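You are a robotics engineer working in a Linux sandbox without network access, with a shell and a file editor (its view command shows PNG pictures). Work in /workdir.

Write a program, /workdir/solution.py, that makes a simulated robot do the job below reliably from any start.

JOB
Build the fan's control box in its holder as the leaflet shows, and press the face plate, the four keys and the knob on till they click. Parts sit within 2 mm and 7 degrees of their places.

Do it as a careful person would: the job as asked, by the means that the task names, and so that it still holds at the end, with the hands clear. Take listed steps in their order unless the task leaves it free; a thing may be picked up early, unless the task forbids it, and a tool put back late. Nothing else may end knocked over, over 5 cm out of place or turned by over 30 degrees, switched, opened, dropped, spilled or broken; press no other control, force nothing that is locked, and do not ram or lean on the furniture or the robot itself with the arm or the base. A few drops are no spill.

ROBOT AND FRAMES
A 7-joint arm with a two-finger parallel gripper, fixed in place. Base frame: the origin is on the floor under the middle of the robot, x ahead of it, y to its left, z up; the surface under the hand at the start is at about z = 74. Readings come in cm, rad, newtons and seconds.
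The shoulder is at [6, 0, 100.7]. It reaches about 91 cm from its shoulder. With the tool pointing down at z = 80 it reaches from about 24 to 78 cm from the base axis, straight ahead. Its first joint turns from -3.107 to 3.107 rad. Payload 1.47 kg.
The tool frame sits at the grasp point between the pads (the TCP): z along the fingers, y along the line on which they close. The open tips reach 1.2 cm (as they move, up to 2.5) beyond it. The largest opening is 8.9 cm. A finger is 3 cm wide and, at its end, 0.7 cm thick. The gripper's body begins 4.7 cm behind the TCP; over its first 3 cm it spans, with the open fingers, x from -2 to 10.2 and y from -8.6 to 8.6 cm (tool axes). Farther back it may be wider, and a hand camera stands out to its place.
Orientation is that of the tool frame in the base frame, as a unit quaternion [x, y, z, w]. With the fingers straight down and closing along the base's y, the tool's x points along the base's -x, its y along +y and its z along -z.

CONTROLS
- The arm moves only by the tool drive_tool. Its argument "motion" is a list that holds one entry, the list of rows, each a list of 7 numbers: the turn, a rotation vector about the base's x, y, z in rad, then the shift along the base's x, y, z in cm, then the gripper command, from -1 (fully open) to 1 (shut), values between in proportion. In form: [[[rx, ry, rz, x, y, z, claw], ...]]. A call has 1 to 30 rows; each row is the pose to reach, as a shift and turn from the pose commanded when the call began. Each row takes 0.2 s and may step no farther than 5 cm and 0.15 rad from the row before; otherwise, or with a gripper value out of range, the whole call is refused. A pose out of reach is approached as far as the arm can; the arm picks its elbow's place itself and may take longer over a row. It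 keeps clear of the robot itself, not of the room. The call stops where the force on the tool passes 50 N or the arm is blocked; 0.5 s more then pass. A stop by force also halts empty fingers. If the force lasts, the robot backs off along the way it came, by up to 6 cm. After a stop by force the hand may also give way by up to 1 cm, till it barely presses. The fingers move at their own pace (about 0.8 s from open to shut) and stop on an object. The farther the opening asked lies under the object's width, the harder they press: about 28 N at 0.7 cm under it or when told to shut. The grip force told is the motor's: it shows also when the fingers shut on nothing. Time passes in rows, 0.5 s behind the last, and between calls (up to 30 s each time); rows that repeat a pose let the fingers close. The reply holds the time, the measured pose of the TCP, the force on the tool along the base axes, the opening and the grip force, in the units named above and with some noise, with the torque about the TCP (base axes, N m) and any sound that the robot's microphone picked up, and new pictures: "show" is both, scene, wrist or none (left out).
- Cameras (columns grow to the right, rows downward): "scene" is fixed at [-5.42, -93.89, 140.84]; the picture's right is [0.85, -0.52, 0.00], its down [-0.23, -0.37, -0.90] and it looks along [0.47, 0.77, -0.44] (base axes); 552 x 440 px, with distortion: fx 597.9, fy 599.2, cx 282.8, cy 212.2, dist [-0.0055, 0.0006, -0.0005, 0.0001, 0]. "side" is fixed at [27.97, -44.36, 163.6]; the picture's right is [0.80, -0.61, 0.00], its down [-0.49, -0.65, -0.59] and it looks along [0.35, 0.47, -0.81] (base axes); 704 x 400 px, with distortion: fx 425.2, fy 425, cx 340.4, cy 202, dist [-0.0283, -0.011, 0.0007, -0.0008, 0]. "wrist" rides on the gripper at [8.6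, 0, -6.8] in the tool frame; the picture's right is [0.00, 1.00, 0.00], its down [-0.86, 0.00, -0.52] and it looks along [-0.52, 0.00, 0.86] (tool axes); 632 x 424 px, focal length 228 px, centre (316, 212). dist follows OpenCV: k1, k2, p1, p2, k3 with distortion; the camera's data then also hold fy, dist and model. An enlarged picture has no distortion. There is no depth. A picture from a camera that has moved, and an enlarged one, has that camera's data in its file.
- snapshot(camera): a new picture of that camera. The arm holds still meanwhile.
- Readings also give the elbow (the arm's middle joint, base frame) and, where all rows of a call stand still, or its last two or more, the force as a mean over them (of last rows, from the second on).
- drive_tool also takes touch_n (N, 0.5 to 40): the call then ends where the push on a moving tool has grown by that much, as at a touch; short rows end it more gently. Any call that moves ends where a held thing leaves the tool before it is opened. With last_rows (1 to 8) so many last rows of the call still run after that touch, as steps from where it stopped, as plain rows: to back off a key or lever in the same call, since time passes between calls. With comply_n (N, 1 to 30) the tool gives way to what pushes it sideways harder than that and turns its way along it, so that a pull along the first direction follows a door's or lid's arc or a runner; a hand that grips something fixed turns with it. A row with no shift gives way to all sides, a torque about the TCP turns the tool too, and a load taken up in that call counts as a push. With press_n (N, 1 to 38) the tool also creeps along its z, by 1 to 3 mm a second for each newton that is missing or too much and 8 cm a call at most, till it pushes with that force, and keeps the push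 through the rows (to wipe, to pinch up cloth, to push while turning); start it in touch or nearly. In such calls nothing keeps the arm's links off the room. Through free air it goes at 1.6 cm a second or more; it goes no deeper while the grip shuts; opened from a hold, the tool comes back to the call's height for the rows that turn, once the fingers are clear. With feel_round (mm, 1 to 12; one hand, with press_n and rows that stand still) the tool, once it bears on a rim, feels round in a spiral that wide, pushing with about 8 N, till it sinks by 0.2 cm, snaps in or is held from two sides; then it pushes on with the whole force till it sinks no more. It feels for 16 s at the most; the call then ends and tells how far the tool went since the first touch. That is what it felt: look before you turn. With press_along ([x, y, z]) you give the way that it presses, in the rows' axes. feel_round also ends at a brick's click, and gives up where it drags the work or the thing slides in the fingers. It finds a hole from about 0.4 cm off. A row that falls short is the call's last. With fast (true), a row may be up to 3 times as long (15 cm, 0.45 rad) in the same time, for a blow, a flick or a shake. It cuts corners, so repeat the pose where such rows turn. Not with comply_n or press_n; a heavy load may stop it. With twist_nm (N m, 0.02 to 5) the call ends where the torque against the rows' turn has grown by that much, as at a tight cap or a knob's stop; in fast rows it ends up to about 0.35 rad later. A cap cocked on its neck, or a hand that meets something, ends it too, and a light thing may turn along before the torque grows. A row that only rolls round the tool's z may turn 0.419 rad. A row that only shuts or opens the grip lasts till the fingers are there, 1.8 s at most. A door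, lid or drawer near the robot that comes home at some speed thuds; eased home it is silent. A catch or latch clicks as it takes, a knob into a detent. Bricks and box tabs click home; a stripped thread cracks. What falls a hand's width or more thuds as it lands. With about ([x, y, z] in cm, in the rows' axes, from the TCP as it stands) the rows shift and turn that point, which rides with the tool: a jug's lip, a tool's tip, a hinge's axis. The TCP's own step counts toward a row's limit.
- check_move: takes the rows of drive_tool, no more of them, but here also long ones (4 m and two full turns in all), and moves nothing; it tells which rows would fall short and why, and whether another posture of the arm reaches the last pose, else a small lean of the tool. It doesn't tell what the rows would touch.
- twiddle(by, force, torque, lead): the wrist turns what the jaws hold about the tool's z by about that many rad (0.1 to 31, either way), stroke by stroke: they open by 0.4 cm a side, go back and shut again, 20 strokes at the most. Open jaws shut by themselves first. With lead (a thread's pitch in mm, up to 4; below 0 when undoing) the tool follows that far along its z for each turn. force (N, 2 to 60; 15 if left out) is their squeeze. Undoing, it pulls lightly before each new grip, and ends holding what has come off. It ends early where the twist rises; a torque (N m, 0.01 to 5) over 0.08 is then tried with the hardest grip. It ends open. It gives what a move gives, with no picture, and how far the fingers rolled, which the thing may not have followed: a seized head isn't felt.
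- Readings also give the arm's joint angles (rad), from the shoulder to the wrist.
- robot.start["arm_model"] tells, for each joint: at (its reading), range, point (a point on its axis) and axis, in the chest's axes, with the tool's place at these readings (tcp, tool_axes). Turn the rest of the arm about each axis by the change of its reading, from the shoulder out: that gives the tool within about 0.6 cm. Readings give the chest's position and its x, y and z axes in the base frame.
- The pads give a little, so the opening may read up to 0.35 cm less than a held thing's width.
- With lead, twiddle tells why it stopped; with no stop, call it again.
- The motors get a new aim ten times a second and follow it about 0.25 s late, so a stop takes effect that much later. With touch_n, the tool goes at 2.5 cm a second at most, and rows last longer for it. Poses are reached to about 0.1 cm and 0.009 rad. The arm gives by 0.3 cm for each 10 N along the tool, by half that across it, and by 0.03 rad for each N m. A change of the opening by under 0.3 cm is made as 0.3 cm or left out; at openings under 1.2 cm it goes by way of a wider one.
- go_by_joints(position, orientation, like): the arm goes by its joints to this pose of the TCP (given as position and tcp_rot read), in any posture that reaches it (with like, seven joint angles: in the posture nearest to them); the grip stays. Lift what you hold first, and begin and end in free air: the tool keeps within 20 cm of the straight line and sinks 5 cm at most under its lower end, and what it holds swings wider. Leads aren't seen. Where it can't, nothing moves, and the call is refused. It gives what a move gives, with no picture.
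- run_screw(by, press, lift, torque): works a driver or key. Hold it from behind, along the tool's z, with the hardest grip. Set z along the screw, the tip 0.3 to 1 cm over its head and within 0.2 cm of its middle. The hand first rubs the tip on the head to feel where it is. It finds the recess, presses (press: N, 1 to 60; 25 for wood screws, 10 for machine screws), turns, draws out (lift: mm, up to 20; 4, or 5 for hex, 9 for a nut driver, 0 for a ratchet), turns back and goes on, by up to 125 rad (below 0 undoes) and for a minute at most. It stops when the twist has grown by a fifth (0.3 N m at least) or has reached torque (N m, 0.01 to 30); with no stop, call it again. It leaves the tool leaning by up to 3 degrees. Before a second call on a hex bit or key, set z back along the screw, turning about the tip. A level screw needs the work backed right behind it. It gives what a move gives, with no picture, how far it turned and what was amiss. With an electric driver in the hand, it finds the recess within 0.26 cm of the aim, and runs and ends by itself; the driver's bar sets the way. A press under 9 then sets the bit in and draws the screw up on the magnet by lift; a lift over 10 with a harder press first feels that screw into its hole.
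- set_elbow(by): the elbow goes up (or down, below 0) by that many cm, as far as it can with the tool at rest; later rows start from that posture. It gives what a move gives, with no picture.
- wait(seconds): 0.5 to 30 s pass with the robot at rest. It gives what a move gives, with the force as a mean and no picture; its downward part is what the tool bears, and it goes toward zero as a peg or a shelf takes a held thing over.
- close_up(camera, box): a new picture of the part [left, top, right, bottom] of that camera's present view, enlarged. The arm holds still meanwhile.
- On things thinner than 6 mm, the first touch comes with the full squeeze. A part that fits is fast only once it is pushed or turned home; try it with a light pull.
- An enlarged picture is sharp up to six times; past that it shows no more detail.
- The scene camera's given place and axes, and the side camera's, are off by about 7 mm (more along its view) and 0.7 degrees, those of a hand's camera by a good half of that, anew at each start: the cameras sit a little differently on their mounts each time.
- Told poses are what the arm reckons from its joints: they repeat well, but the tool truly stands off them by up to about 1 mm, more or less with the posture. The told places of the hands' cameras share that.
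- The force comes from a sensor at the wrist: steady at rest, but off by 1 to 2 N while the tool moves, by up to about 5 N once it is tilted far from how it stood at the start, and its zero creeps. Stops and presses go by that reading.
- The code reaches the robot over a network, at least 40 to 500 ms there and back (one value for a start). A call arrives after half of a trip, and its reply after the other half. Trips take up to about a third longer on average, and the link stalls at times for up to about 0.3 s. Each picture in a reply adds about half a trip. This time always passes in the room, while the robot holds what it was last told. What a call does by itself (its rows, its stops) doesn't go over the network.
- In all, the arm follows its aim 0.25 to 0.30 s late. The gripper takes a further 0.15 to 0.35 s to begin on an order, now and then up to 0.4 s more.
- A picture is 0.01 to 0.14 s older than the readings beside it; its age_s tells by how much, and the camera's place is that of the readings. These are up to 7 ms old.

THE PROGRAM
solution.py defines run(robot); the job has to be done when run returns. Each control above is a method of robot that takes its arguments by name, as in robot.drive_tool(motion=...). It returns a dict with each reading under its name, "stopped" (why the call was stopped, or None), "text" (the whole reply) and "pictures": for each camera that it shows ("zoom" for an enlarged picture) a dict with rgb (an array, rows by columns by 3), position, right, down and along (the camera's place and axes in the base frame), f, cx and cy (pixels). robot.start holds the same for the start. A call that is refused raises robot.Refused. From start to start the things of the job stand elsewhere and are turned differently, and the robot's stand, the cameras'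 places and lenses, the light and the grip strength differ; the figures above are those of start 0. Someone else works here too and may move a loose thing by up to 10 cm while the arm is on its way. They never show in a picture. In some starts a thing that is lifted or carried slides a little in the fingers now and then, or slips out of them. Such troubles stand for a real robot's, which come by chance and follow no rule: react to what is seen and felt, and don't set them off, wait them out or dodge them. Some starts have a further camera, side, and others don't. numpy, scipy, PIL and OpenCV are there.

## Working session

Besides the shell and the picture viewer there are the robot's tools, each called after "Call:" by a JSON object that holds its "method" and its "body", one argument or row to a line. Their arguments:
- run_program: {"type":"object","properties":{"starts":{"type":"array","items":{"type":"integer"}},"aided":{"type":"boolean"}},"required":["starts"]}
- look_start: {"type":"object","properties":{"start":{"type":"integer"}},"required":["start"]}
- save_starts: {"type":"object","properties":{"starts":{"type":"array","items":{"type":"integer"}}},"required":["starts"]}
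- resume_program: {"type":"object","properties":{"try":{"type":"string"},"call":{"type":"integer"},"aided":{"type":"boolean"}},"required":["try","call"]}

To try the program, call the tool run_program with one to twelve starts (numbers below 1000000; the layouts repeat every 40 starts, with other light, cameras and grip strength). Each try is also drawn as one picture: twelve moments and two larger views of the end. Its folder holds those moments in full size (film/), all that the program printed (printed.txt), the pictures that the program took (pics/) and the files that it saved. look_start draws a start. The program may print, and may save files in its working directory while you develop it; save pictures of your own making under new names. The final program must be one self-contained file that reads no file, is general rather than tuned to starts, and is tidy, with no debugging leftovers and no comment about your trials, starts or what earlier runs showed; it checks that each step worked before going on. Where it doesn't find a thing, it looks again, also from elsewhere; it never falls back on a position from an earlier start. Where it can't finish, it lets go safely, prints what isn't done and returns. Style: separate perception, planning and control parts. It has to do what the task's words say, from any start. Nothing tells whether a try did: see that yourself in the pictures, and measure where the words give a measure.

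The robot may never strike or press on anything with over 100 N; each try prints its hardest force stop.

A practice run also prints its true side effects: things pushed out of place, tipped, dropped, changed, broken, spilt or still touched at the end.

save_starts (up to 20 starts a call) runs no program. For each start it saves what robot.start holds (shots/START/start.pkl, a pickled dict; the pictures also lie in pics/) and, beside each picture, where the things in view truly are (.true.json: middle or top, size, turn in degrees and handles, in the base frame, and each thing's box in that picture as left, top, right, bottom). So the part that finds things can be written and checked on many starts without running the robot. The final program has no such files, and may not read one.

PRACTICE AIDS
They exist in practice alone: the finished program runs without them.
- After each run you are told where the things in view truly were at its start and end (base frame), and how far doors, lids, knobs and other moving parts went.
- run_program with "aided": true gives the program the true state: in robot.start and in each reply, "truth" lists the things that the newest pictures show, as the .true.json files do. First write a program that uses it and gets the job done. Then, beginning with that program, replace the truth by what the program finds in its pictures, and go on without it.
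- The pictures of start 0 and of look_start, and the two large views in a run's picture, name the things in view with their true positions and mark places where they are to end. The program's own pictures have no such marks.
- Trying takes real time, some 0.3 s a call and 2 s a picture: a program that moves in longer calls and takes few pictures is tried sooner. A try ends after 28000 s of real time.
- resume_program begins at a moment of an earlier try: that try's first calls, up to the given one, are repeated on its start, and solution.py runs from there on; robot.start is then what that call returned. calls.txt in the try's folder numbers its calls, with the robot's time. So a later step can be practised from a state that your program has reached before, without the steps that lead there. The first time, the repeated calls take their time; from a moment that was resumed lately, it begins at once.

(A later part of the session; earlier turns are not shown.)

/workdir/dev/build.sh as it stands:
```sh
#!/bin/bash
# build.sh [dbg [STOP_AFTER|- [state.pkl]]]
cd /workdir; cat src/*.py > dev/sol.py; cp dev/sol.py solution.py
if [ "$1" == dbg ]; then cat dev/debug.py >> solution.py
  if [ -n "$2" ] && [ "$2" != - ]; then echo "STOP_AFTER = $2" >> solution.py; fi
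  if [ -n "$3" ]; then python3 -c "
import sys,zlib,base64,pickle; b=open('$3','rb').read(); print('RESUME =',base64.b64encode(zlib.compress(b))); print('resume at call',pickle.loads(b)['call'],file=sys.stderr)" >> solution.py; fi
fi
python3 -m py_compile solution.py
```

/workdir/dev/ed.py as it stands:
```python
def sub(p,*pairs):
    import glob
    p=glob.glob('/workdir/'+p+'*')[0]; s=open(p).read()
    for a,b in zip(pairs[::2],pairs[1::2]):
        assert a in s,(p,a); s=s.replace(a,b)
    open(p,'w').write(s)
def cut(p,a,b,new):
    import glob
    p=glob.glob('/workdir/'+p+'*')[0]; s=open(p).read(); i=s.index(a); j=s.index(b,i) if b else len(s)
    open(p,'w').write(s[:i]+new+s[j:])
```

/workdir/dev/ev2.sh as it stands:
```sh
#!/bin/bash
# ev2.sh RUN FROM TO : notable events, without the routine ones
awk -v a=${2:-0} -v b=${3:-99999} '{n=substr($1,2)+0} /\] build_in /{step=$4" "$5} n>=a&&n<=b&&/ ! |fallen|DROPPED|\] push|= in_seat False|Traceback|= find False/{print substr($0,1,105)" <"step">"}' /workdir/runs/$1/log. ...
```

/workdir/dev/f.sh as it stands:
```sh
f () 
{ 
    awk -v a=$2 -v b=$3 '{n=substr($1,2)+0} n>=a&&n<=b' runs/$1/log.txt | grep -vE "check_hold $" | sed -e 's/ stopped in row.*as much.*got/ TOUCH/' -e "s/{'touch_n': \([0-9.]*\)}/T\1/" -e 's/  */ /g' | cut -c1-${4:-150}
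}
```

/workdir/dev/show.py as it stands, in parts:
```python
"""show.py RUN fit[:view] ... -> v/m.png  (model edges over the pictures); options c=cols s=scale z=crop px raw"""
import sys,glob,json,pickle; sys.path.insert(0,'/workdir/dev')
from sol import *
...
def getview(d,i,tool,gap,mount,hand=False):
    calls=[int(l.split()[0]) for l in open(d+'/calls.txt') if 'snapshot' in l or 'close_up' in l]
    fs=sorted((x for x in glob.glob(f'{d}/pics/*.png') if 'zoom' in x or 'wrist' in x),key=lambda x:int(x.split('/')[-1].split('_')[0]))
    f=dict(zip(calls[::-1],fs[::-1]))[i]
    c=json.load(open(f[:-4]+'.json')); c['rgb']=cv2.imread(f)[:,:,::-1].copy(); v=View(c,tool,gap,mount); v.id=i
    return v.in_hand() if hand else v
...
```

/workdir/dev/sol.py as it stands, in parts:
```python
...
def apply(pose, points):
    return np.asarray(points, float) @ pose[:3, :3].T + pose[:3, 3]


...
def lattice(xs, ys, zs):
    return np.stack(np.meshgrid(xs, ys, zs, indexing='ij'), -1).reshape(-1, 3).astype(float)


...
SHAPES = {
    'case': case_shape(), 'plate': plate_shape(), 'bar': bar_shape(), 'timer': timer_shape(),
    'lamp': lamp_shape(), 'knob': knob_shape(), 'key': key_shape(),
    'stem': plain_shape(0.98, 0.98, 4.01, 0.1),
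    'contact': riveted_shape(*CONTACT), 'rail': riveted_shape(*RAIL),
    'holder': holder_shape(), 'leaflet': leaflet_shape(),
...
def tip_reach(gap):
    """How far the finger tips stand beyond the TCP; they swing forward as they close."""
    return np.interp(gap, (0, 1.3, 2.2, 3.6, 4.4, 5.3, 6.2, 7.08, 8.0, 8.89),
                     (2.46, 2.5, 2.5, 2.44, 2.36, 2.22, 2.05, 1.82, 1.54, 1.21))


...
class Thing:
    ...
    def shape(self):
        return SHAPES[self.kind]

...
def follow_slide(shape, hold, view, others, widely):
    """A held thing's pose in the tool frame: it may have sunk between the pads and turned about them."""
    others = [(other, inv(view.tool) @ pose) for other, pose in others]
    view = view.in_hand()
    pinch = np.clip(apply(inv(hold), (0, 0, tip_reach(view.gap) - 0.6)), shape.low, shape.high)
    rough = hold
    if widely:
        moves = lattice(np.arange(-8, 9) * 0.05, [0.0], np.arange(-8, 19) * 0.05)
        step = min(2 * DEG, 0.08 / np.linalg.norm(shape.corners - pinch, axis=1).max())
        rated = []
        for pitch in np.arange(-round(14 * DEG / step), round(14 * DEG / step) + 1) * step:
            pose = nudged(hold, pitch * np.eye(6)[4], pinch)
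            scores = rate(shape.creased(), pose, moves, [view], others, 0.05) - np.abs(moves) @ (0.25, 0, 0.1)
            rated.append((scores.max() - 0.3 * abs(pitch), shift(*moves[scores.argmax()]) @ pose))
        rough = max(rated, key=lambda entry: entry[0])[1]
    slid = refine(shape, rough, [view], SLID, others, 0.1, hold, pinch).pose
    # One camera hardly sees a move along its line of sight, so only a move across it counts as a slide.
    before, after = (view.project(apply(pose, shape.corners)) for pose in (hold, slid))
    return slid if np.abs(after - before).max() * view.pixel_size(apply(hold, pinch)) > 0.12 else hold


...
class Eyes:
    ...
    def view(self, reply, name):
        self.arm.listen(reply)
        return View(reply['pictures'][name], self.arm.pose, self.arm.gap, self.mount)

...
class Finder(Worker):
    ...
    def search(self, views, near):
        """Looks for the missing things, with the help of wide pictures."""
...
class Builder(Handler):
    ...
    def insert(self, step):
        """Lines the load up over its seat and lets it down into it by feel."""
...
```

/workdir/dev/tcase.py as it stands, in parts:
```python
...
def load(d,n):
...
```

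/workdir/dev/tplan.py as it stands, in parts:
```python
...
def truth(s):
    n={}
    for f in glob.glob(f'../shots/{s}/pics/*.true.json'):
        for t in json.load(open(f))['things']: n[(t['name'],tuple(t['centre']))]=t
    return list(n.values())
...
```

Call:
{"method": "run_program", "body": {
  "starts": [44,45,46,47,49,50],
  "aided": true
}}

```text
start 44: the program ran to its end; ended at 1200 s after 642 calls; force stops 0; side effects: none; picture: runs/037_start44/film.png
truly, at the start (base frame, cm): cream switch case middle [46.9, 25.2, 74.8], turned -92.0 degrees; black key stem middle [76.7, 4.5, 76.0], turned -165.0 degrees; black key stem middle [77.9, -6.2, 76.0], turned -180.0 degrees; black key stem middle [49.4, -38.7, 76.0], turned -160.0 degrees; black key stem middle [68.4, 9.2, 76.0], turned 176.0 degrees; orange pilot lamp middle [79.2, -15.1, 75.7], turned 94.0 degrees; steel latch bar middle [70.4, -2.4, 74.2], turned -84.0 degrees; copper speed contact middle [63.5, -19.0, 75.5], turned -90.0 degrees; copper speed contact middle [63.5, -22.0, 75.5], turned -90.0 degrees; copper speed contact middle [63.5, -25.0, 75.5], turned -90.0 degrees; brass contact rail middle [63.5, -32.3, 75.5], turned -90.0 degrees; clockwork timer middle [53.1, -3.5, 76.1], turned -7.0 degrees; grey face plate middle [65.5, 31.1, 74.8], turned -145.0 degrees; red push key middle [71.9, -18.8, 74.7], turned -97.0 degrees; white push key middle [55.1, -11.6, 74.8], turned 101.0 degrees; yellow push key middle [73.0, -29.4, 74.7], turned 54.0 degrees
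truly, at the end (base frame, cm): cream switch case middle [61.1, -2.1, 75.8], turned -90.0 degrees; black key stem middle [61.1, -2.7, 77.4], turned -90.0 degrees; black key stem middle [61.1, 4.5, 77.4], turned -90.0 degrees; black key stem middle [61.0, -0.3, 77.4], turned 0.0 degrees; black key stem middle [61.1, 2.1, 77.4], turned -90.0 degrees; orange pilot lamp middle [61.0, -4.6, 77.1], turned 166.0 degrees; steel latch bar middle [61.1, 0.8, 76.8], turned 90.0 degrees; copper speed contact middle [59.3, -2.7, 76.5], turned -90.0 degrees; copper speed contact middle [59.2, -0.3, 76.5], turned -90.0 degrees; copper speed contact middle [59.2, 2.1, 76.5], turned -89.0 degrees; brass contact rail middle [62.9, 1.0, 76.5], turned 90.0 degrees; clockwork timer middle [61.1, -7.8, 77.4], turned 93.0 degrees; grey face plate middle [61.1, -2.1, 77.5], turned -90.0 degrees; red push key middle [61.0, 4.5, 79.4], turned 90.0 degrees; white push key middle [61.0, 2.1, 79.4], turned 90.0 degrees; yellow push key middle [61.0, -0.3, 79.4], turned -90.0 degrees

start 45: the program ran to its end; ended at 1499 s after 798 calls; force stops 0; side effects: none; picture: runs/037_start45/film.png
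truly, at the start (base frame, cm): cream switch case middle [50.3, 27.9, 74.8], turned 11.0 degrees; black key stem middle [47.2, -21.0, 76.0], turned 136.0 degrees; black key stem middle [53.1, -2.2, 76.0], turned -109.0 degrees; black key stem middle [75.1, 8.4, 76.0], turned 111.0 degrees; black key stem middle [50.3, -8.3, 76.0], turned 145.0 degrees; orange pilot lamp middle [78.4, -25.6, 75.7], turned -102.0 degrees; steel latch bar middle [69.3, -2.0, 74.2], turned -87.0 degrees; copper speed contact middle [63.5, -9.0, 75.5], turned -90.0 degrees; copper speed contact middle [63.5, -12.0, 75.5], turned -90.0 degrees; copper speed contact middle [63.5, -15.0, 75.5], turned -90.0 degrees; brass contact rail middle [63.5, -22.3, 75.5], turned -90.0 degrees; clockwork timer middle [70.3, 20.0, 76.1], turned 179.0 degrees; grey face plate middle [69.4, 38.1, 74.8], turned 115.0 degrees; red push key middle [69.9, -13.8, 74.7], turned 47.0 degrees; white push key middle [77.0, 4.4, 74.7], turned -61.0 degrees; yellow push key middle [68.8, -24.9, 74.7], turned -96.0 degrees
truly, at the end (base frame, cm): cream switch case middle [61.1, 8.1, 75.8], turned -90.0 degrees; black key stem middle [61.1, 9.8, 77.4], turned -91.0 degrees; black key stem middle [61.1, 7.4, 77.4], turned 0.0 degrees; black key stem middle [61.1, 14.7, 77.4], turned 179.0 degrees; black key stem middle [61.1, 12.3, 77.4], turned -90.0 degrees; orange pilot lamp middle [61.1, 5.5, 77.1], turned 8.0 degrees; steel latch bar middle [61.1, 11.1, 76.8], turned 90.0 degrees; copper speed contact middle [59.3, 7.5, 76.5], turned -90.0 degrees; copper speed contact middle [59.3, 9.8, 76.5], turned -90.0 degrees; copper speed contact middle [59.3, 12.3, 76.5], turned 90.0 degrees; brass contact rail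 middle [62.9, 11.1, 76.5], turned 90.0 degrees; clockwork timer middle [61.1, 2.3, 77.4], turned -79.0 degrees; grey face plate middle [61.1, 8.1, 77.5], turned -90.0 degrees; red push key middle [61.1, 14.7, 79.4], turned 89.0 degrees; white push key middle [61.1, 12.3, 79.4], turned -91.0 degrees; yellow push key middle [61.1, 9.9, 79.4], turned -91.0 degrees

start 46: the program ran to its end; ended at 1314 s after 750 calls; force stops 0; side effects: none; picture: runs/037_start46/film.png
truly, at the start (base frame, cm): cream switch case middle [43.1, 18.0, 74.8], turned -91.0 degrees; black key stem middle [74.2, -43.4, 76.0], turned -52.0 degrees; black key stem middle [75.3, -37.7, 76.0], turned -86.0 degrees; black key stem middle [50.8, -10.7, 76.0], turned 168.0 degrees; black key stem middle [47.7, -6.5, 76.0], turned 87.0 degrees; orange pilot lamp middle [76.0, -13.3, 75.7], turned 56.0 degrees; steel latch bar middle [76.7, -3.6, 74.2], turned -60.0 degrees; copper speed contact middle [63.5, -19.0, 75.5], turned -90.0 degrees; copper speed contact middle [63.5, -22.0, 75.5], turned -90.0 degrees; copper speed contact middle [63.5, -25.0, 75.5], turned -90.0 degrees; brass contact rail middle [63.5, -32.3, 75.5], turned -90.0 degrees; clockwork timer middle [80.7, 29.6, 76.1], turned 48.0 degrees; grey face plate middle [72.8, 17.2, 74.8], turned -4.0 degrees; red push key middle [68.8, -38.8, 74.7], turned -114.0 degrees; white push key middle [46.7, -0.7, 74.7], turned -117.0 degrees; yellow push key middle [46.6, -31.4, 74.7], turned 77.0 degrees
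truly, at the end (base frame, cm): cream switch case middle [61.1, -2.0, 75.8], turned -90.0 degrees; black key stem middle [61.0, 4.6, 77.4], turned 90.0 degrees; black key stem middle [61.0, 2.2, 77.4], turned 0.0 degrees; black key stem middle [61.0, -2.5, 77.4], turned -90.0 degrees; black key stem middle [61.0, -0.2, 77.4], turned -180.0 degrees; orange pilot lamp middle [61.1, -4.4, 77.1], turned 165.0 degrees; steel latch bar middle [61.0, 1.0, 76.8], turned 90.0 degrees; copper speed contact middle [59.3, -2.6, 76.5], turned -90.0 degrees; copper speed contact middle [59.2, -0.1, 76.5], turned -90.0 degrees; copper speed contact middle [59.3, 2.3, 76.5], turned -88.0 degrees; brass contact rail middle [62.8, 1.0, 76.5], turned 90.0 degrees; clockwork timer middle [61.1, -7.8, 77.4], turned 119.0 degrees; grey face plate middle [61.1, -2.0, 77.5], turned -90.0 degrees; red push key middle [61.1, 4.6, 79.4], turned 90.0 degrees; white push key middle [61.1, 2.2, 79.4], turned -89.0 degrees; yellow push key middle [61.1, -0.2, 79.5], turned -90.0 degrees

start 47: the program ran to its end; ended at 1474 s after 647 calls; force stops 0; side effects: none; picture: runs/037_start47/film.png
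truly, at the start (base frame, cm): cream switch case middle [52.0, 40.4, 74.8], turned -65.0 degrees; black key stem middle [68.6, -25.6, 76.0], turned 115.0 degrees; black key stem middle [68.7, -10.8, 76.0], turned 69.0 degrees; black key stem middle [88.7, -17.9, 76.0], turned 84.0 degrees; black key stem middle [56.6, -5.9, 76.0], turned -106.0 degrees; orange pilot lamp middle [69.3, -19.5, 75.7], turned 117.0 degrees; steel latch bar middle [76.8, -2.9, 74.2], turned -93.0 degrees; copper speed contact middle [63.5, -9.0, 75.5], turned -90.0 degrees; copper speed contact middle [63.5, -12.0, 75.5], turned -90.0 degrees; copper speed contact middle [63.5, -15.0, 75.5], turned -90.0 degrees; brass contact rail middle [63.5, -22.3, 75.5], turned -90.0 degrees; clockwork timer middle [50.7, 5.0, 76.1], turned 74.0 degrees; grey face plate middle [65.1, 34.1, 74.8], turned -86.0 degrees; red push key middle [39.4, -7.4, 74.7], turned 44.0 degrees; white push key middle [70.9, 4.2, 74.8], turned 24.0 degrees; yellow push key middle [68.7, -29.7, 74.7], turned 155.0 degrees
truly, at the end (base frame, cm): cream switch case middle [61.1, 8.0, 75.8], turned -90.0 degrees; black key stem middle [61.0, 12.2, 77.4], turned -90.0 degrees; black key stem middle [61.0, 9.8, 77.4], turned 180.0 degrees; black key stem middle [61.1, 14.6, 77.4], turned -180.0 degrees; black key stem middle [61.0, 7.4, 77.4], turned 0.0 degrees; orange pilot lamp middle [61.1, 5.4, 77.1], turned -144.0 degrees; steel latch bar middle [61.0, 11.0, 76.8], turned -90.0 degrees; copper speed contact middle [59.3, 7.4, 76.5], turned -90.0 degrees; copper speed contact middle [59.3, 9.8, 76.5], turned -90.0 degrees; copper speed contact middle [59.3, 12.2, 76.5], turned -90.0 degrees; brass contact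 rail middle [62.9, 11.0, 76.5], turned 90.0 degrees; clockwork timer middle [61.1, 2.2, 77.4], turned 153.0 degrees; grey face plate middle [61.1, 8.0, 77.5], turned -90.0 degrees; red push key middle [61.1, 14.6, 79.5], turned 90.0 degrees; white push key middle [61.1, 12.2, 79.4], turned 90.0 degrees; yellow push key middle [61.1, 9.8, 79.5], turned -90.0 degrees

start 49: the program ran to its end; ended at 1148 s after 613 calls; force stops 1, the hardest at 50 N; side effects: none; picture: runs/037_start49/film.png
truly, at the start (base frame, cm): cream switch case middle [41.5, 20.0, 74.8], turned -81.0 degrees; black key stem middle [42.0, -8.8, 76.0], turned -156.0 degrees; black key stem middle [62.0, 22.4, 76.0], turned 151.0 degrees; black key stem middle [69.6, -38.1, 76.0], turned -145.0 degrees; black key stem middle [71.3, 1.0, 76.0], turned 4.0 degrees; orange pilot lamp middle [43.9, 7.2, 75.7], turned -81.0 degrees; steel latch bar middle [64.3, -0.9, 74.2], turned -86.0 degrees; copper speed contact middle [58.5, -9.0, 75.5], turned -90.0 degrees; copper speed contact middle [58.5, -12.0, 75.5], turned -90.0 degrees; copper speed contact middle [58.5, -15.0, 75.5], turned -90.0 degrees; brass contact rail middle [58.5, -22.3, 75.5], turned -90.0 degrees; clockwork timer middle [71.3, 29.6, 76.1], turned -6.0 degrees; grey face plate middle [55.1, 35.6, 74.8], turned -79.0 degrees; red push key middle [74.8, -3.7, 74.7], turned 170.0 degrees; white push key middle [69.3, -3.7, 74.8], turned -166.0 degrees; yellow push key middle [67.3, 7.3, 74.7], turned -56.0 degrees
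truly, at the end (base frame, cm): cream switch case middle [56.1, 8.1, 75.8], turned -90.0 degrees; black key stem middle [56.0, 9.8, 77.4], turned -90.0 degrees; black key stem middle [56.1, 12.2, 77.4], turned -180.0 degrees; black key stem middle [56.1, 14.6, 77.4], turned 0.0 degrees; black key stem middle [56.0, 7.5, 77.4], turned 90.0 degrees; orange pilot lamp middle [56.1, 5.6, 77.1], turned 5.0 degrees; steel latch bar middle [56.0, 11.1, 76.8], turned 89.0 degrees; copper speed contact middle [54.3, 7.4, 76.5], turned -90.0 degrees; copper speed contact middle [54.3, 9.8, 76.5], turned -90.0 degrees; copper speed contact middle [54.3, 12.2, 76.5], turned -90.0 degrees; brass contact rail middle [57.9, 11.0, 76.5], turned 90.0 degrees; clockwork timer middle [56.1, 2.3, 77.4], turned 75.0 degrees; grey face plate middle [56.1, 8.1, 77.5], turned -90.0 degrees; red push key middle [56.0, 14.7, 79.4], turned 90.0 degrees; white push key middle [56.0, 12.3, 79.4], turned -89.0 degrees; yellow push key middle [56.0, 9.9, 79.4], turned 90.0 degrees

start 50: the program ran to its end; ended at 1305 s after 682 calls; force stops 1, the hardest at 50 N; side effects: none; picture: runs/037_start50/film.png
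truly, at the start (base frame, cm): cream switch case middle [44.1, 0.2, 74.8], turned 108.0 degrees; black key stem middle [35.9, -12.0, 76.0], turned 145.0 degrees; black key stem middle [70.4, -20.0, 76.0], turned -161.0 degrees; black key stem middle [66.3, 0.8, 76.0], turned -70.0 degrees; black key stem middle [44.9, -17.2, 76.0], turned 94.0 degrees; orange pilot lamp middle [51.3, -12.2, 75.7], turned 109.0 degrees; steel latch bar middle [72.5, -10.5, 75.1], turned -90.0 degrees; copper speed contact middle [63.5, -19.0, 75.5], turned -90.0 degrees; copper speed contact middle [63.5, -22.0, 75.5], turned -90.0 degrees; copper speed contact middle [63.5, -25.0, 75.5], turned -90.0 degrees; brass contact rail middle [63.5, -32.3, 75.5], turned -90.0 degrees; clockwork timer middle [78.1, -3.4, 76.1], turned 143.0 degrees; grey face plate middle [67.6, 21.1, 74.8], turned 82.0 degrees; red push key middle [58.9, -14.6, 74.7], turned -152.0 degrees; white push key middle [73.5, -29.3, 74.7], turned -172.0 degrees; yellow push key middle [53.1, -8.6, 74.7], turned -99.0 degrees
truly, at the end (base frame, cm): cream switch case middle [61.1, -2.0, 75.8], turned -90.0 degrees; black key stem middle [61.1, -2.6, 77.4], turned -90.0 degrees; black key stem middle [61.1, 4.6, 77.4], turned -90.0 degrees; black key stem middle [61.1, 2.2, 77.4], turned 0.0 degrees; black key stem middle [61.1, -0.2, 77.4], turned 180.0 degrees; orange pilot lamp middle [61.0, -4.5, 77.1], turned -145.0 degrees; steel latch bar middle [61.1, 1.0, 76.8], turned 90.0 degrees; copper speed contact middle [59.3, -2.6, 76.5], turned -90.0 degrees; copper speed contact middle [59.3, -0.2, 76.5], turned -90.0 degrees; copper speed contact middle [59.3, 2.2, 76.5], turned -90.0 degrees; brass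 contact rail middle [62.8, 1.0, 76.5], turned 90.0 degrees; clockwork timer middle [61.1, -7.8, 77.4], turned -139.0 degrees; grey face plate middle [61.1, -2.0, 77.5], turned -90.0 degrees; red push key middle [61.1, 4.6, 79.4], turned 90.0 degrees; white push key middle [61.1, 2.2, 79.4], turned -91.0 degrees; yellow push key middle [61.1, -0.2, 79.4], turned 90.0 degrees
```

```bash
cd /workdir; for s in 44 45 46 47 49 50; do echo "== $s"; dev/ev2.sh 037_start$s 0 9999 | cut -c1-200 | tail -22; done; grep -B3 -A3 "STOP" runs/037_start{49,50}/log.txt | cut -c1-330
```

```text
== 44
[52] #183 timer c[53. -3.5 76. ] up[ 0. -0. 1.] s0.79 true[0.1 0. 0.1] tilt 0 <>
[68] #281 white key c[ 55.1 -11.7 74.8] up[ 0. -0. 1.] s0.77 true[0. 0.1 0. ] tilt 5 <>
== 45
[70] fallen None [66, 68, 70] <>
[80] fallen None [76, 78, 80] <>
[88] fallen None [84, 86, 88] <>
[130] ! insert Slipped it slipped out of the fingers <stem x0.6>
[137] = find False <stem x0.6>
[145] #195 stem c[53.5 3.1 76. ] up[ 0. -0. 1.] s0.96 true[0. 0.2 0. ] tilt 0 <stem x0.6>
[274] ! insert Slipped it slipped out of the fingers <bar x-3.0>
[281] = find False <bar x-3.0>
[287] #303 bar c[52.8 8.4 74.2] up[0. 0. 1.] s0.46 true[-0. -1.5 -0. ] tilt 0 <bar x-3.0>
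[293] #358 bar c[52.7 6.8 74.2] up[-0. -0. 1.] s0.80 true[ 0.1 0.1 -0. ] tilt 0 <bar x-3.0>
[353] ! insert Slipped it slipped out of the fingers <contact x-1.8>
[360] = find False <contact x-1.8>
[366] #454 contact c[53.9 6.2 75.1] up[-0. 0. 1.] s0.93 true[0. 0.2 0.1] tilt 0 <contact x-1.8>
[407] ! insert Slipped it slipped out of the fingers <contact x-4.2>
[418] = find False <contact x-4.2>
[430] #585 contact c[60.5 -7.9 75.1] up[ 0. -0. 1.] s0.84 true[0. 0.1 0.1] tilt 0 <contact x-4.2>
[458] #701 contact c[68.4 -8.7 75.1] up[ 0. -0. 1.] s0.89 true[0. 0.2 0.1] tilt 0 <contact x-4.2>
[578] push plate 0.0 (72.583,39.450,77.868|-64.83 t7.7,-12.9) (66.781,36.748,77.868|-64.83 t7.7,-12.9) <plate x0.0>
[591] #922 plate c[64.2 35.6 74.8] up[ 0. -0. 1.] s0.93 true[ 0. 0.1 -0. ] tilt 0 <plate x0.0>
[603] ! insert Slipped it slipped out of the fingers <plate x0.0>
[610] = find False <plate x0.0>
[616] #1091 plate c[64.4 33.3 74.9] up[ 0. -0. 1.] s0.92 true[-0. 0.1 -0.1] tilt 0 <plate x0.0>
== 46
[74] #167 stem c[90.2 20.4 75.1] up[-0.23 -0.87 0.43] s0.27 true[-39.4 -31.1 0.9] tilt 0 <>
[80] = find False <>
[84] = find False <>
[90] #216 stem c[89.8 20.4 74.5] up[ 1. -0. 0.] s0.30 true[-39. -31.1 1.5] tilt 0 <>
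[96] #241 stem c[47.8 -6.6 76. ] up[0. 0. 1.] s0.99 true[-0.1 0.1 -0. ] tilt 0 <>
[203] ! insert Setback the stem does not go in <stem x-1.8>
[535] ! insert Slipped it slipped out of the fingers <plate x0.0>
[544] = find False <plate x0.0>
[550] #612 plate c[73. 17.6 74.9] up[0. 0. 1.] s0.91 true[-0. 0. -0.1] tilt 0 <plate x0.0>
== 47
[553] ! insert Slipped it slipped out of the fingers <knob x5.8>
[560] = find False <knob x5.8>
[566] #463 knob c[52.1 1.6 74.9] up[-0. 0. -1.] s0.95 None <knob x5.8>
[594] #569 knob c[50.4 3.1 75.6] up[-0. 1. -0.] s0.60 None <knob x5.8>
== 49
== 50
[72] = find False <>
[200] ! insert Slipped it slipped out of the fingers <bar x-3.0>
[207] = find False <bar x-3.0>
[213] #262 bar c[ 74.3 -11.1 74.3] up[0. 0. 1.] s0.90 true[ 0. 0.1 -0.1] tilt 180 <bar x-3.0>
[253] push bar 0.0 (74.097,-16.607,77.104|179.53 t-5.1,-34.6) (74.537,-4.215,77.104|179.53 t-5.1,-34.6) <bar x-3.0>
[267] #329 bar c[74.4 0.8 74.2] up[-0. -0. 1.] s0.88 true[-0.1 0. -0. ] tilt 180 <bar x-3.0>
[638] ! insert Slipped it slipped out of the fingers <knob x5.8>
[645] = find False <knob x5.8>
[651] #580 knob c[ 50.2 -26.7 74.8] up[-0. -0. 1.] s0.95 None <knob x5.8>
runs/037_start49/log.txt-[421]    drive 5 {'touch_n': 5} [57.98, 8.71, 81.52]  F [1.5, 0.3, 0.2] gap 0.0 
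runs/037_start49/log.txt-[422]    drive 28 {'touch_n': 12} [58.03, 8.67, 80.82]  F [0.8, 0.0, 1.5] gap 0.0 stopped in row 12: the force on the tool changed by as much as was asked; the commanded pose now lies on the row's line, as far along as the tool got
runs/037_start49/log.txt-[423]    drive 3  [57.85, 8.62, 81.13] [0.706, 0.708, -0.004, -0.001] F [1.4, 0.4, 0.0] gap 0.0 
runs/037_start49/log.txt:[424]    STOP time: 794.7 | position: [58.01, 8.67, 80.7] | tcp_rot: [0.705, 0.709, 0.0, 0.001] | force: [0.9, 0.3, 0.8] | torque: [-0.08, 0.25, 0.0] | finger_gap: 0.0 | grip_force: 22.1 | joint angles: [-0.387, 0.482, 0.592, 1.988, -0.379, 0.78, -1.15] | elbow: [23.32, -3.89, 124.59] | joints allow a tu
runs/037_start49/log.txt-[424]    drive 27 {'touch_n': 24} [58.01, 8.67, 80.7]  F [0.9, 0.3, 0.8] gap 0.0 stopped in row 13: the force on the tool passed its limit at 50 N (the readings are from after the stop); the commanded pose is now the measured one heard: snap
runs/037_start49/log.txt-[425]    drive 3  [58.03, 8.65, 81.1] [0.705, 0.709, 0.0, 0.001] F [1.5, 0.6, -0.2] gap 0.0 
runs/037_start49/log.txt-[426] STATE 13 call 426 cpu 39 t 797.6 MB 425
--
runs/037_start50/log.txt-[197]    drive 1  [72.57, -10.53, 77.44]  F [0.6, -0.4, 0.0] gap 2.0 
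runs/037_start50/log.txt-[198]   fit#207 pick bar v[198] (-0.021,-0.043,-2.516|-0.18 t0.0,0.1) s0.88/0.88
runs/037_start50/log.txt-[199] insert steel bar x-3.0
runs/037_start50/log.txt:[200]    STOP time: 362.9 | position: [72.31, -9.99, 82.99] | tcp_rot: [0.766, -0.643, -0.001, -0.003] | force: [0.0, -0.3, -0.5] | torque: [0.03, 0.01, -0.01] | finger_gap: 0.0 | grip_force: 22.4 | joint angles: [0.094, 0.885, -0.4, 1.187, 0.344, 1.134, 1.08] | elbow: [31.8, 0.4, 115.51] | joints allow 
runs/037_start50/log.txt-[200]    drive 28  [72.31, -9.99, 82.99]  F [0.0, -0.3, -0.5] gap 0.0 stopped in row 5: the held thing left the tool; the commanded pose is now the measured one
runs/037_start50/log.txt-[200]  ! insert Slipped it slipped out of the fingers
runs/037_start50/log.txt-[201]    drive 1  [72.33, -10.02, 83.0]  F [0.4, -0.2, 0.1] gap 0.6 
--
runs/037_start50/log.txt-[462]    drive 5 {'touch_n': 5} [63.12, -1.46, 81.59]  F [0.6, -0.1, -0.1] gap 0.0 
runs/037_start50/log.txt-[463]    drive 28 {'touch_n': 12} [63.1, -1.54, 80.89]  F [-0.3, 0.2, 0.9] gap 0.0 stopped in row 12: the force on the tool changed by as much as was asked; the commanded pose now lies on the row's line, as far along as the tool got
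runs/037_start50/log.txt-[464]    drive 3  [63.02, -1.44, 81.21] [0.707, 0.707, -0.001, 0.001] F [0.7, -0.1, -0.3] gap 0.0 
runs/037_start50/log.txt:[465]    STOP time: 881.2 | position: [63.11, -1.48, 80.76] | tcp_rot: [0.708, 0.707, 0.002, 0.002] | force: [-0.9, 0.0, 2.2] | torque: [0.0, 0.17, -0.02] | finger_gap: 0.0 | grip_force: 22.5 | joint angles: [0.271, 0.552, -0.335, 1.803, 0.239, 0.819, -1.751] | elbow: [25.3, 3.62, 123.09] | joints allow 
runs/037_start50/log.txt-[465]    drive 27 {'touch_n': 24} [63.11, -1.48, 80.76]  F [-0.9, 0.0, 2.2] gap 0.0 stopped in row 14: the force on the tool passed its limit at 50 N (the readings are from after the stop); the commanded pose is now the measured one heard: snap
runs/037_start50/log.txt-[466]    drive 3  [63.17, -1.52, 81.26] [0.708, 0.707, -0.001, -0.001] F [1.1, -0.2, 0.0] gap 0.0 
runs/037_start50/log.txt-[467] STATE 13 call 467 cpu 75 t 884.0 MB 409
--
runs/037_start50/log.txt-[635]    drive 1  [49.68, -31.72, 76.95]  F [0.8, -0.1, 0.4] gap 3.2 
runs/037_start50/log.txt-[636]   fit#480 pick knob v[636] (0.025,-0.031,-2.838|-180.00 t0.0,-0.2) s0.85/0.79
runs/037_start50/log.txt-[637] insert black knob x5.8
runs/037_start50/log.txt:[638]    STOP time: 1206.3 | position: [51.14, -23.74, 83.54] | tcp_rot: [0.996, 0.086, 0.001, 0.002] | force: [1.0, -0.1, 0.3] | torque: [0.01, 0.15, -0.01] | finger_gap: 0.0 | grip_force: 21.2 | joint angles: [-0.379, 0.304, -0.11, 2.061, 0.044, 0.775, -0.688] | elbow: [18.59, -5.59, 127.09] | joints a
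runs/037_start50/log.txt-[638]    drive 24  [51.14, -23.74, 83.54]  F [1.0, -0.1, 0.3] gap 0.0 stopped in row 10: the held thing left the tool; the commanded pose is now the measured one
runs/037_start50/log.txt-[638]  ! insert Slipped it slipped out of the fingers
runs/037_start50/log.txt-[639]    drive 1  [51.14, -23.77, 83.56]  F [1.1, -0.3, 0.2] gap 0.6 
```

```bash
cd /workdir; cat src/50_control.py
```

```text
# ======================================================================================
# Control
# ======================================================================================

class Slipped(Setback):
    """What was held has left the fingers."""


class FellShort(Setback):
    """The arm's posture didn't let it reach a pose."""


class Arm:
    """Drives the tool and keeps its latest readings."""

    def __init__(self, robot):
        self.robot = robot
        self.reply = robot.start
        self.aim = self.pose    # the commanded pose, from which rows count
        self.claw = self.claw_for(self.gap)
        self.held = None        # the opening on what is held
        self.snaps = 0          # how many have been heard

    @staticmethod
    def claw_for(gap):
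        return float(np.clip(1 - 2 * gap / WIDEST, -1, 1))

    @property
    def pose(self):
        pose = shift(*self.reply['position'])
        pose[:3, :3] = Rotation.from_quat(self.reply['tcp_rot']).as_matrix()
        return pose

    @property
    def gap(self):
        return max(self.reply['finger_gap'], 0.0)

    @property
    def wound(self):
        """Whether the upper arm or the forearm has rolled far round."""
        joints = self.reply['joint angles']
        return abs(joints[2]) > 1.0 or abs(joints[4]) > 1.7

    def listen(self, reply):
        self.snaps += any(line.startswith('heard') and 'snap' in line for line in reply['text'].splitlines())

    def take(self, reply):
        self.reply = reply
        self.aim = self.pose
        self.listen(reply)
        if self.held and (self.gap < 0.5 * self.held or 'left the tool' in (reply['stopped'] or '')):
            self.held = None
            raise Slipped('it slipped out of the fingers')

    def drive(self, poses, **options):
        """One call through the poses.  Tells whether it ran to its end."""
        rows = [[*rotation_of(pose @ inv(self.aim)), *(pose[:3, 3] - self.aim[:3, 3]), self.claw] for pose in poses]
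        self.take(self.robot.drive_tool(motion=[np.array(rows).tolist()], **options))
        if self.reply['stopped']:
            return False
        miss = inv(self.pose) @ poses[-1]
        if 'out of reach' in self.reply['text'] and np.linalg.norm([*miss[:3, 3], *10 * rotation_of(miss)]) > 0.2:
            raise FellShort('the arm could not reach')
        if np.linalg.norm(self.reply['force']) > 4 and np.linalg.norm(miss[:3, 3]) > 0.1:
            self.aim = poses[-1]     # the arm is bent by a push
        return True

    def move(self, *goals, step=3.8, **options):
        """Goes through the goals in straight lines.  Tells whether nothing stopped it."""
        poses = [pose for start, goal in zip((self.aim, *goals), goals) for pose in between(start, goal, step)]
        poses += [goals[-1]] * 2     # the arm settles meanwhile
        return all(self.drive(poses[first:first + 28], **options) for first in range(0, len(poses), 28))

    def unwind(self, pose):
        """Goes by the joints to a pose in free air, with the elbow up and the wrist straight."""
        self.take(self.robot.go_by_joints(position=pose[:3, 3].tolist(),
                                          orientation=Rotation.from_matrix(pose[:3, :3]).as_quat().tolist(),
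                                          like=[float(bearing(pose[:3, 3])), -0.2, 0.0, 2.1, 0.0, 1.2, 0.0]))

    def rise(self, height, step=1.5):
        return self.move(shift(z=height) @ self.pose, step=step)

    def feel_to(self, goal, force, step=0.3):
        """Goes towards the goal till it touches something.  Tells whether it did."""
        return not self.move(goal, step=step, touch_n=force)

    def open_to(self, gap):
        self.claw, self.held = self.claw_for(gap), None
        self.drive([self.aim])

    def shut(self):
        self.open_to(0.0)
```

```bash
cd /workdir; grep -ho "passed its limit at [0-9]* N" runs/*/log.txt | sort | uniq -c; . dev/f.sh; f 037_start45 60 92 150 | grep -v drive | head -40; f 037_start46 55 98 150 | grep -v drive| head -60
```

```text
      6 passed its limit at 50 N
[60] fit#120 recognise stem (53.038,-2.359,73.969|70.60) s1.00/1.00
[60] = inspect 0.9999999999999999
[60] = find True
[60] find stem 
[60] inspect stem (47.250,-21.000,73.969|0.00)
[62] fit#126 recognise stem (47.098,-21.113,73.969|45.40) s1.00/1.00
[62] = inspect 1.0000000000000002
[62] = find True
[62] find stem 
[62] inspect stem (88.500,30.500,73.969|0.00)
[64] fit#128 recognise stem (87.189,29.457,73.969|21.96) s0.44/0.41
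[64] study stem (87.189,29.457,73.969|21.96) 1.5
[70] fallen None [66, 68, 70]
[70] = study 0.0
[70] = inspect 0.0
[70] inspect stem (50.000,-8.250,73.969|0.00)
[72] fit#132 recognise stem (50.296,-8.480,73.969|54.58) s1.00/1.00
[72] = inspect 0.9999999999999999
[72] = find True
[72] find stem 
[72] inspect stem (88.500,30.500,73.969|0.00)
[74] fit#136 recognise stem (87.393,29.460,73.969|21.52) s0.44/0.40
[74] study stem (87.393,29.460,73.969|21.52) 1.5
[80] fallen None [76, 78, 80]
[80] = study 0.0
[80] = inspect 0.0
[80] inspect stem (87.000,30.250,73.969|0.00)
[82] fit#140 recognise stem (86.722,29.278,73.969|13.23) s0.48/0.45
[82] study stem (86.722,29.278,73.969|13.23) 1.5
[88] fallen None [84, 86, 88]
[88] = study 0.0
[88] = inspect 0.0
[88] inspect stem (75.000,8.500,73.969|0.00)
[90] fit#146 recognise stem (75.117,8.169,73.969|20.76) s1.00/0.99
[90] = inspect 0.992326301127761
[90] = find True
[90] find lamp 
[90] inspect lamp (78.250,-25.750,73.969|0.00)
[92] fit#148 recognise lamp (78.333,-25.843,73.969|-8.37) s1.00/1.00
[92] = inspect 1.0000000000000002
[56] fit#112 recognise white key (46.772,-0.719,74.006|62.43) s0.69/0.69
[56] = inspect 0.6943168613594757
[56] = find True
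[56] find red key 
[56] inspect red key (69.000,-38.750,74.007|0.00)
[58] fit#116 recognise red key (68.806,-38.836,74.006|65.60) s0.85/0.85
[58] = inspect 0.8538728896558909
[58] = find True
[58] find stem 
[58] inspect stem (75.250,-37.750,74.007|0.00)
[60] fit#120 recognise stem (75.355,-37.768,74.007|4.05) s1.00/1.00
[60] = inspect 1.0000000000000002
[60] = find True
[60] find stem 
[60] inspect stem (74.000,-43.250,74.007|0.00)
[62] fit#124 recognise stem (74.203,-43.411,74.007|38.24) s1.00/1.00
[62] = inspect 1.0
[62] = find True
[62] find stem 
[62] inspect stem (50.750,-10.500,74.007|0.00)
[64] fit#128 recognise stem (50.802,-10.759,74.007|78.24) s1.00/1.00
[64] = inspect 1.0
[64] = find True
[64] find stem 
[64] inspect stem (91.250,21.500,74.007|0.00)
[66] recognise None last #135
[66] = inspect 0.0
[66] inspect stem (89.750,21.000,74.007|0.00)
[68] fit#136 recognise stem (88.691,20.048,74.007|20.67) s0.55/0.36
[68] study stem (88.691,20.048,74.007|20.67) 1.5
[74] fit#167 fallen stem c[90.2 20.4 75.1] up[-0.23 -0.87 0.43] s0.27 true[-39.4 -31.1 0.9] tilt 0
[74] = study 0.0
[74] = inspect 0.0
[74] inspect stem (44.750,-31.000,74.007|0.00)
[76] fit#168 recognise stem (45.785,-31.610,74.007|77.41) s0.44/0.44
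[76] study stem (45.785,-31.610,74.007|77.41) 1.5
[80] = study 0.0
[80] = inspect 0.0
[80] = find False
[80] find lamp 
[80] inspect lamp (76.000,-13.500,74.007|0.00)
[82] fit#172 recognise lamp (76.049,-13.397,74.007|-3.17) s1.00/1.00
[82] = inspect 1.0000000000000002
[82] = find True
[82] find block 
[82] inspect block (72.500,-10.500,74.007|90.00)
[84] fit#175 recognise block (72.591,-10.536,74.007|89.81) s0.69/0.67
[84] = inspect 0.6737693556555168
[84] = find True
[84] search 
[84] find stem 
[84] = find False
[84] find stem 
[84] study stem (90.00,20.50,74.50| up[0. 1. 0.] z[ 1. -0. 0.])
[90] fit#216 fallen stem c[89.8 20.4 74.5] up[ 1. -0. 0.] s0.30 true[-39. -31.1 1.5] tilt 0
[90] = study 0.0
[90] study stem (47.750,-6.500,74.007|75.00)
[96] fit#241 fallen stem c[47.8 -6.6 76. ] up[0. 0. 1.] s0.99 true[-0.1 0.1 -0. ] tilt 0
[96] = study 0.9894796402014027
[96] = find True
```

```bash
cd /workdir; . dev/f.sh; f 037_start46 140 235 170 | grep -v "drive 3\|follow_slide" | head -90
```

```text
[140] drive 15 T6 [61.11, -2.63, 80.2] F [-0.5, -0.2, -0.1] gap 1.0 TOUCH
[141] drive 1 [61.11, -2.63, 80.19] F [-0.4, -0.2, -0.3] gap 1.6 
[142] in_seat black stem x0.6 stem 0.0
[143] fit#260 locate_base case v[143] (61.060,-2.076,75.007|-90.09) s0.86/0.85
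[143] fit#261 offset_seen stem v[143] (61.069,-2.709,75.403|179.60) s0.93/0.93
[143] SEAT stem True [ 0. -0.04 0. ] 0.93
[145] fit#262 locate_base case v[145] (61.104,-2.074,75.007|-90.08) s0.95/0.95
[145] fit#263 offset_seen stem v[145] (61.075,-2.601,75.408|179.67) s0.59/0.59
[145] SEAT stem True [0. 0.08 0. ] 0.59
[145] = in_seat True
[145] STATE 2 call 145 cpu 55 t 300.9 MB 370
[145] build_in black stem x-1.8
[145] pick stem grasp(0.000,0.000,4.790|180.00) w1.0 o2.4
[146] drive 1 [54.03, -2.31, 85.4] F [-0.2, 0.0, -0.6] gap 2.41 
[146] look_over stem (47.789,-6.559,78.829|176.35)
[148] fit#264 look_over stem v[148] (47.792,-6.550,74.039|-3.37) s0.99/0.99
[150] drive 6 T5 [47.85, -6.55, 81.22] F [0.0, 0.0, -0.3] gap 2.41 
[151] fit#265 pinpoint stem v[148, 151] (47.848,-6.544,74.034|-3.47 t-0.3,-0.8) s0.99/0.99
[151] fit#266 pinpoint stem v[148, 151] (47.792,-6.526,74.025|-4.08) s0.99/0.99
[151] = look_over True
[151] lower_round stem grasp(0.000,0.000,4.790|180.00) w1.0 o2.4
[153] drive 10 T3 [47.79, -6.51, 78.8] F [0.4, 0.0, -0.3] gap 2.41 
[153] = lower_round True
[154] drive 1 [47.79, -6.52, 78.81] F [0.4, -0.1, -0.1] gap 1.0 
[155] fit#267 pick stem v[155] (0.003,0.033,-4.785|179.99 t-0.0,-0.4) s0.79/0.79
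[156] insert black stem x-1.8
[158] TRUTH black key stem off(tool) [-0.07 -0.09 1.22] yaw -180.0 tilt 0
[160] drive 9 T5 [61.09, -0.31, 82.0] F [0.3, -0.3, -0.4] gap 1.0 
[161] TRUTH black key stem off(tool) [-0.03 -0.04 1.22] yaw 180.0 tilt 1
[161] fit#270 locate_base case v[161] (61.064,-2.069,75.007|-90.10) s0.83/0.82
[163] drive 15 T6 [61.07, -0.28, 81.46] F [0.3, -0.2, 0.0] gap 1.0 TOUCH
[165] TRUTH black key stem off(tool) [-0.04 -0.06 1.28] yaw 180.0 tilt 1
[165] fit#272 locate_base case v[165] (60.936,-2.069,75.007|-90.11) s0.87/0.85
[168] drive 15 T6 [60.92, -0.11, 81.45] F [0.7, -0.8, 0.2] gap 1.0 TOUCH
[170] TRUTH black key stem off(tool) [-0.07 -0.02 1.29] yaw 180.0 tilt 1
[170] fit#274 locate_base case v[170] (60.934,-2.042,75.007|-90.13) s0.87/0.85
[173] drive 15 T6 [60.89, -0.37, 81.46] F [2.1, 2.4, -0.3] gap 1.0 TOUCH
[175] TRUTH black key stem off(tool) [ 0. -0.03 1.22] yaw 180.0 tilt 3
[175] fit#276 locate_base case v[175] (61.080,-2.317,75.007|-89.96) s0.65/0.64
[178] drive 15 T6 [61.21, -0.58, 81.61] F [-0.7, 2.4, 0.4] gap 1.0 TOUCH
[180] TRUTH black key stem off(tool) [ 0.11 -0.13 1.3 ] yaw -180.0 tilt 6
[180] fit#278 locate_base case v[180] (61.034,-2.087,75.007|-90.10) s0.84/0.83
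[183] drive 15 T6 [60.87, -0.4, 81.52] F [2.3, -1.5, -0.3] gap 1.0 TOUCH
[185] TRUTH black key stem off(tool) [0.02 0.01 1.28] yaw -180.0 tilt 3
[185] fit#280 locate_base case v[185] (60.947,-1.971,75.007|-90.10) s0.86/0.85
[187] drive 15 T6 [61.12, -0.03, 81.47] F [-0.8, -2.4, 0.4] gap 1.0 TOUCH
[189] TRUTH black key stem off(tool) [-0.12 -0.04 1.29] yaw 180.0 tilt 1
[189] fit#282 locate_base case v[189] (60.947,-1.950,75.007|-90.13) s0.87/0.86
[192] drive 15 T6 [60.81, -0.31, 81.52] F [3.0, 0.5, -0.1] gap 1.0 TOUCH
[194] TRUTH black key stem off(tool) [0. 0.03 1.24] yaw -180.0 tilt 4
[194] fit#284 locate_base case v[194] (60.928,-2.086,75.007|-90.09) s0.88/0.86
[197] drive 15 T6 [60.74, -0.09, 81.48] F [1.2, -0.9, -0.2] gap 1.0 TOUCH
[199] TRUTH black key stem off(tool) [-0.02 0.1 1.3 ] yaw -180.0 tilt 4
[199] fit#286 locate_base case v[199] (60.938,-1.992,75.007|-90.10) s0.90/0.89
[202] drive 15 T6 [61.13, -0.37, 81.48] F [-0.9, 0.2, -0.1] gap 1.0 TOUCH
[203] ! insert Setback the stem does not go in
[203] set_down 
[205] drive 11 T5 [50.84, 3.16, 80.79] F [0.2, -0.1, -0.5] gap 1.0 
[206] TRUTH black key stem off(tool) [-0.06 -0.09 1.31] yaw 90.0 tilt 2
[208] drive 26 T2 [50.94, 3.17, 80.08] F [-0.1, 0.2, -0.3] gap 1.0 TOUCH
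[209] drive 1 [50.93, 3.17, 80.08] F [-0.1, 0.2, -0.7] gap 2.2 
[210] look_again stem
[210] inspect stem (50.988,3.142,74.007|0.11)
[212] fit#291 recognise stem (51.074,3.211,74.007|89.42) s1.00/1.00
[212] = inspect 0.9989123648911509
[212] = look_again 0.9989123648911509
[213] drive 1 [43.96, 2.68, 85.4] F [0.3, 0.1, -0.5] gap 0.6 
[219] recheck 
[219] look_again knob
[219] inspect knob (55.260,12.057,74.007|4.52)
[221] fit#292 recognise knob (55.263,12.095,74.007|-0.00) s0.97/0.97
[221] = inspect 0.9658062810988031
[221] = look_again 0.9658062810988031
[221] search 
[221] pick stem grasp(0.000,0.000,4.790|90.00) w1.0 o2.4
[222] drive 1 [48.42, 10.38, 85.52] F [0.1, 0.1, -0.5] gap 2.41 
[222] look_over stem (51.074,3.211,78.797|179.42)
[224] fit#293 look_over stem v[224] (51.115,3.193,74.007|89.75) s0.99/0.98
[226] drive 6 T5 [51.06, 3.2, 81.16] F [-0.2, 0.0, -0.2] gap 2.41 
[227] fit#294 pinpoint stem v[224, 227] (51.184,3.210,74.051|89.84 t-0.2,-1.1) s0.99/0.99
[227] fit#295 pinpoint stem v[224, 227] (51.110,3.222,74.034|89.49) s0.99/0.99
[227] = look_over True
[227] lower_round stem grasp(0.000,0.000,4.790|90.00) w1.0 o2.4
[229] drive 10 T3 [51.13, 3.25, 78.83] F [-0.3, 0.1, -0.4] gap 2.41 
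[229] = lower_round True
[230] drive 1 [51.13, 3.25, 78.83] F [-0.1, 0.1, -0.2] gap 1.0 
[231] fit#296 pick stem v[231] (0.003,0.013,-4.796|-90.01 t-0.0,-0.1) s0.99/0.98
[232] insert black stem x-1.8
[234] TRUTH black key stem off(tool) [-0.07 -0.07 0.05] yaw 179.0 tilt 1
```

```bash
cd /workdir; cat > /tmp/e.py <<'E'
import sys; sys.path.insert(0,'/workdir/dev')
from ed import *
sub('src/35', '''        moves = lattice(np.arange(-8, 9) * 0.05, [0.0], np.arange(-8, 19) * 0.05)
''', '''        bite = np.clip(tip_reach(view.gap) - apply(hold, shape.corners)[:, 2].min(), 0.9, 1.8)
        moves = lattice(np.arange(-8, 9) * 0.05, [0.0], np.arange(-8, bite / 0.05) * 0.05)
''')
E
python3 /tmp/e.py; dev/build.sh; cat > dev/tslide2.py <<'E'
import sys,re; sys.path.insert(0,'/workdir/dev')
from show import *
for r in sys.argv[1:]:
  for d in sorted(glob.glob(f'/workdir/runs/{r}*')):
    try: F=pickle.load(open(d+'/fits.pkl','rb'))
    except Exception: continue
    L=open(d+'/log.txt').read().splitlines(); first=False; truth=None; n=0
    for l in L:
        if re.match(r'\[\d+\] (insert|set_down)',l): first=True; truth=None
        m=re.search(r'TRUTH.*off\(tool\) \[(.*?)\]',l)
        if m: truth=np.array(m.group(1).split(),float)
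        m=re.search(r'fit#(\d+) follow_slide',l)
        if m and first:
            first=False; f=F[int(m.group(1))]; shape=SHAPES[f['kind']]; hold=f['expected']
            try: v=getview(d,*f['views'][0])
            except Exception: continue
            O=[(SHAPES[k],v.tool@p) for k,p in f['others'] if k in SHAPES]
            new=follow_slide(shape,hold,v,O,True); n+=1
            dn,do=(apply(p,shape.middle)-apply(hold,shape.middle) for p in (new,f['pose']))
            if np.abs(dn-do).max()>0.25 or truth is not None and abs(truth[2]-dn[2])>0.35: print(d[14:],f['n'],f['kind'],'old',do.round(2),'new',dn.round(2),'truth',truth,flush=True)
    print(d[14:],n,flush=True)
E
(python3 dev/tslide2.py 037 033 > /tmp/a.txt &  python3 dev/tslide2.py 031 030_start1 > /tmp/b.txt; wait); cat /tmp/a.txt /tmp/b.txt
```

```text
037_start44 22
037_start45 21
037_start46 268 stem old [ 0.01 -0.01  0.03] new [0. 0. 0.] truth [-0.07 -0.09  1.22]
037_start46 287 stem old [ 0.04 -0.01  0.05] new [0. 0. 0.] truth [-0.06 -0.09  1.31]
037_start46 396 rail old [-0.02 -0.04  0.4 ] new [-0.02 -0.04  0.4 ] truth [-0.01  0.01  0.01]
037_start46 24
037_start47 22
037_start49 254 rail old [0.06 0.01 0.3 ] new [0.06 0.01 0.3 ] truth [ 0.    0.08 -0.15]
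037_start49 22
037_start50 378 rail old [-0.07  0.02  0.27] new [-0.07  0.02  0.27] truth [ 0.01 -0.04 -0.4 ]
037_start50 22
033_start41 19
033_start42 13
033_start43 18
033_start48 21
033_start51 22
033_start53 19
031_start14 28
031_start16 29
031_start18 27
031_start7 30
031_start9 1725 rail old [-0.06  0.06  0.13] new [-0.06  0.06  0.13] truth [-0.09 -0.05 -0.37]
031_start9 1744 rail old [ 0.01 -0.    0.09] new [0. 0. 0.] truth [-0.01 -0.07 -0.44]
031_start9 30
030_start15 1028 contact old [ 0.11 -0.05 -0.  ] new [0. 0. 0.] truth [ 0.5   0.   -0.55]
030_start15 31
030_start17 1322 rail old [ 0.07 -0.04  0.22] new [ 0.07 -0.04  0.22] truth [-0.    0.   -0.16]
030_start17 21
030_start18 5315 key old [-0.09 -0.01  0.07] new [0. 0. 0.] truth [-0.36 -0.02  0.42]
030_start18 31
030_start19 1655 rail old [ 0.04 -0.02 -0.13] new [0. 0. 0.] truth [ 0.25 -0.05 -0.36]
030_start19 30
```

```bash
cd /workdir; python3 dev/show.py 037_start46 268 268r 287 287r c=4 s=320 p=120
```

```text
(no output)
```

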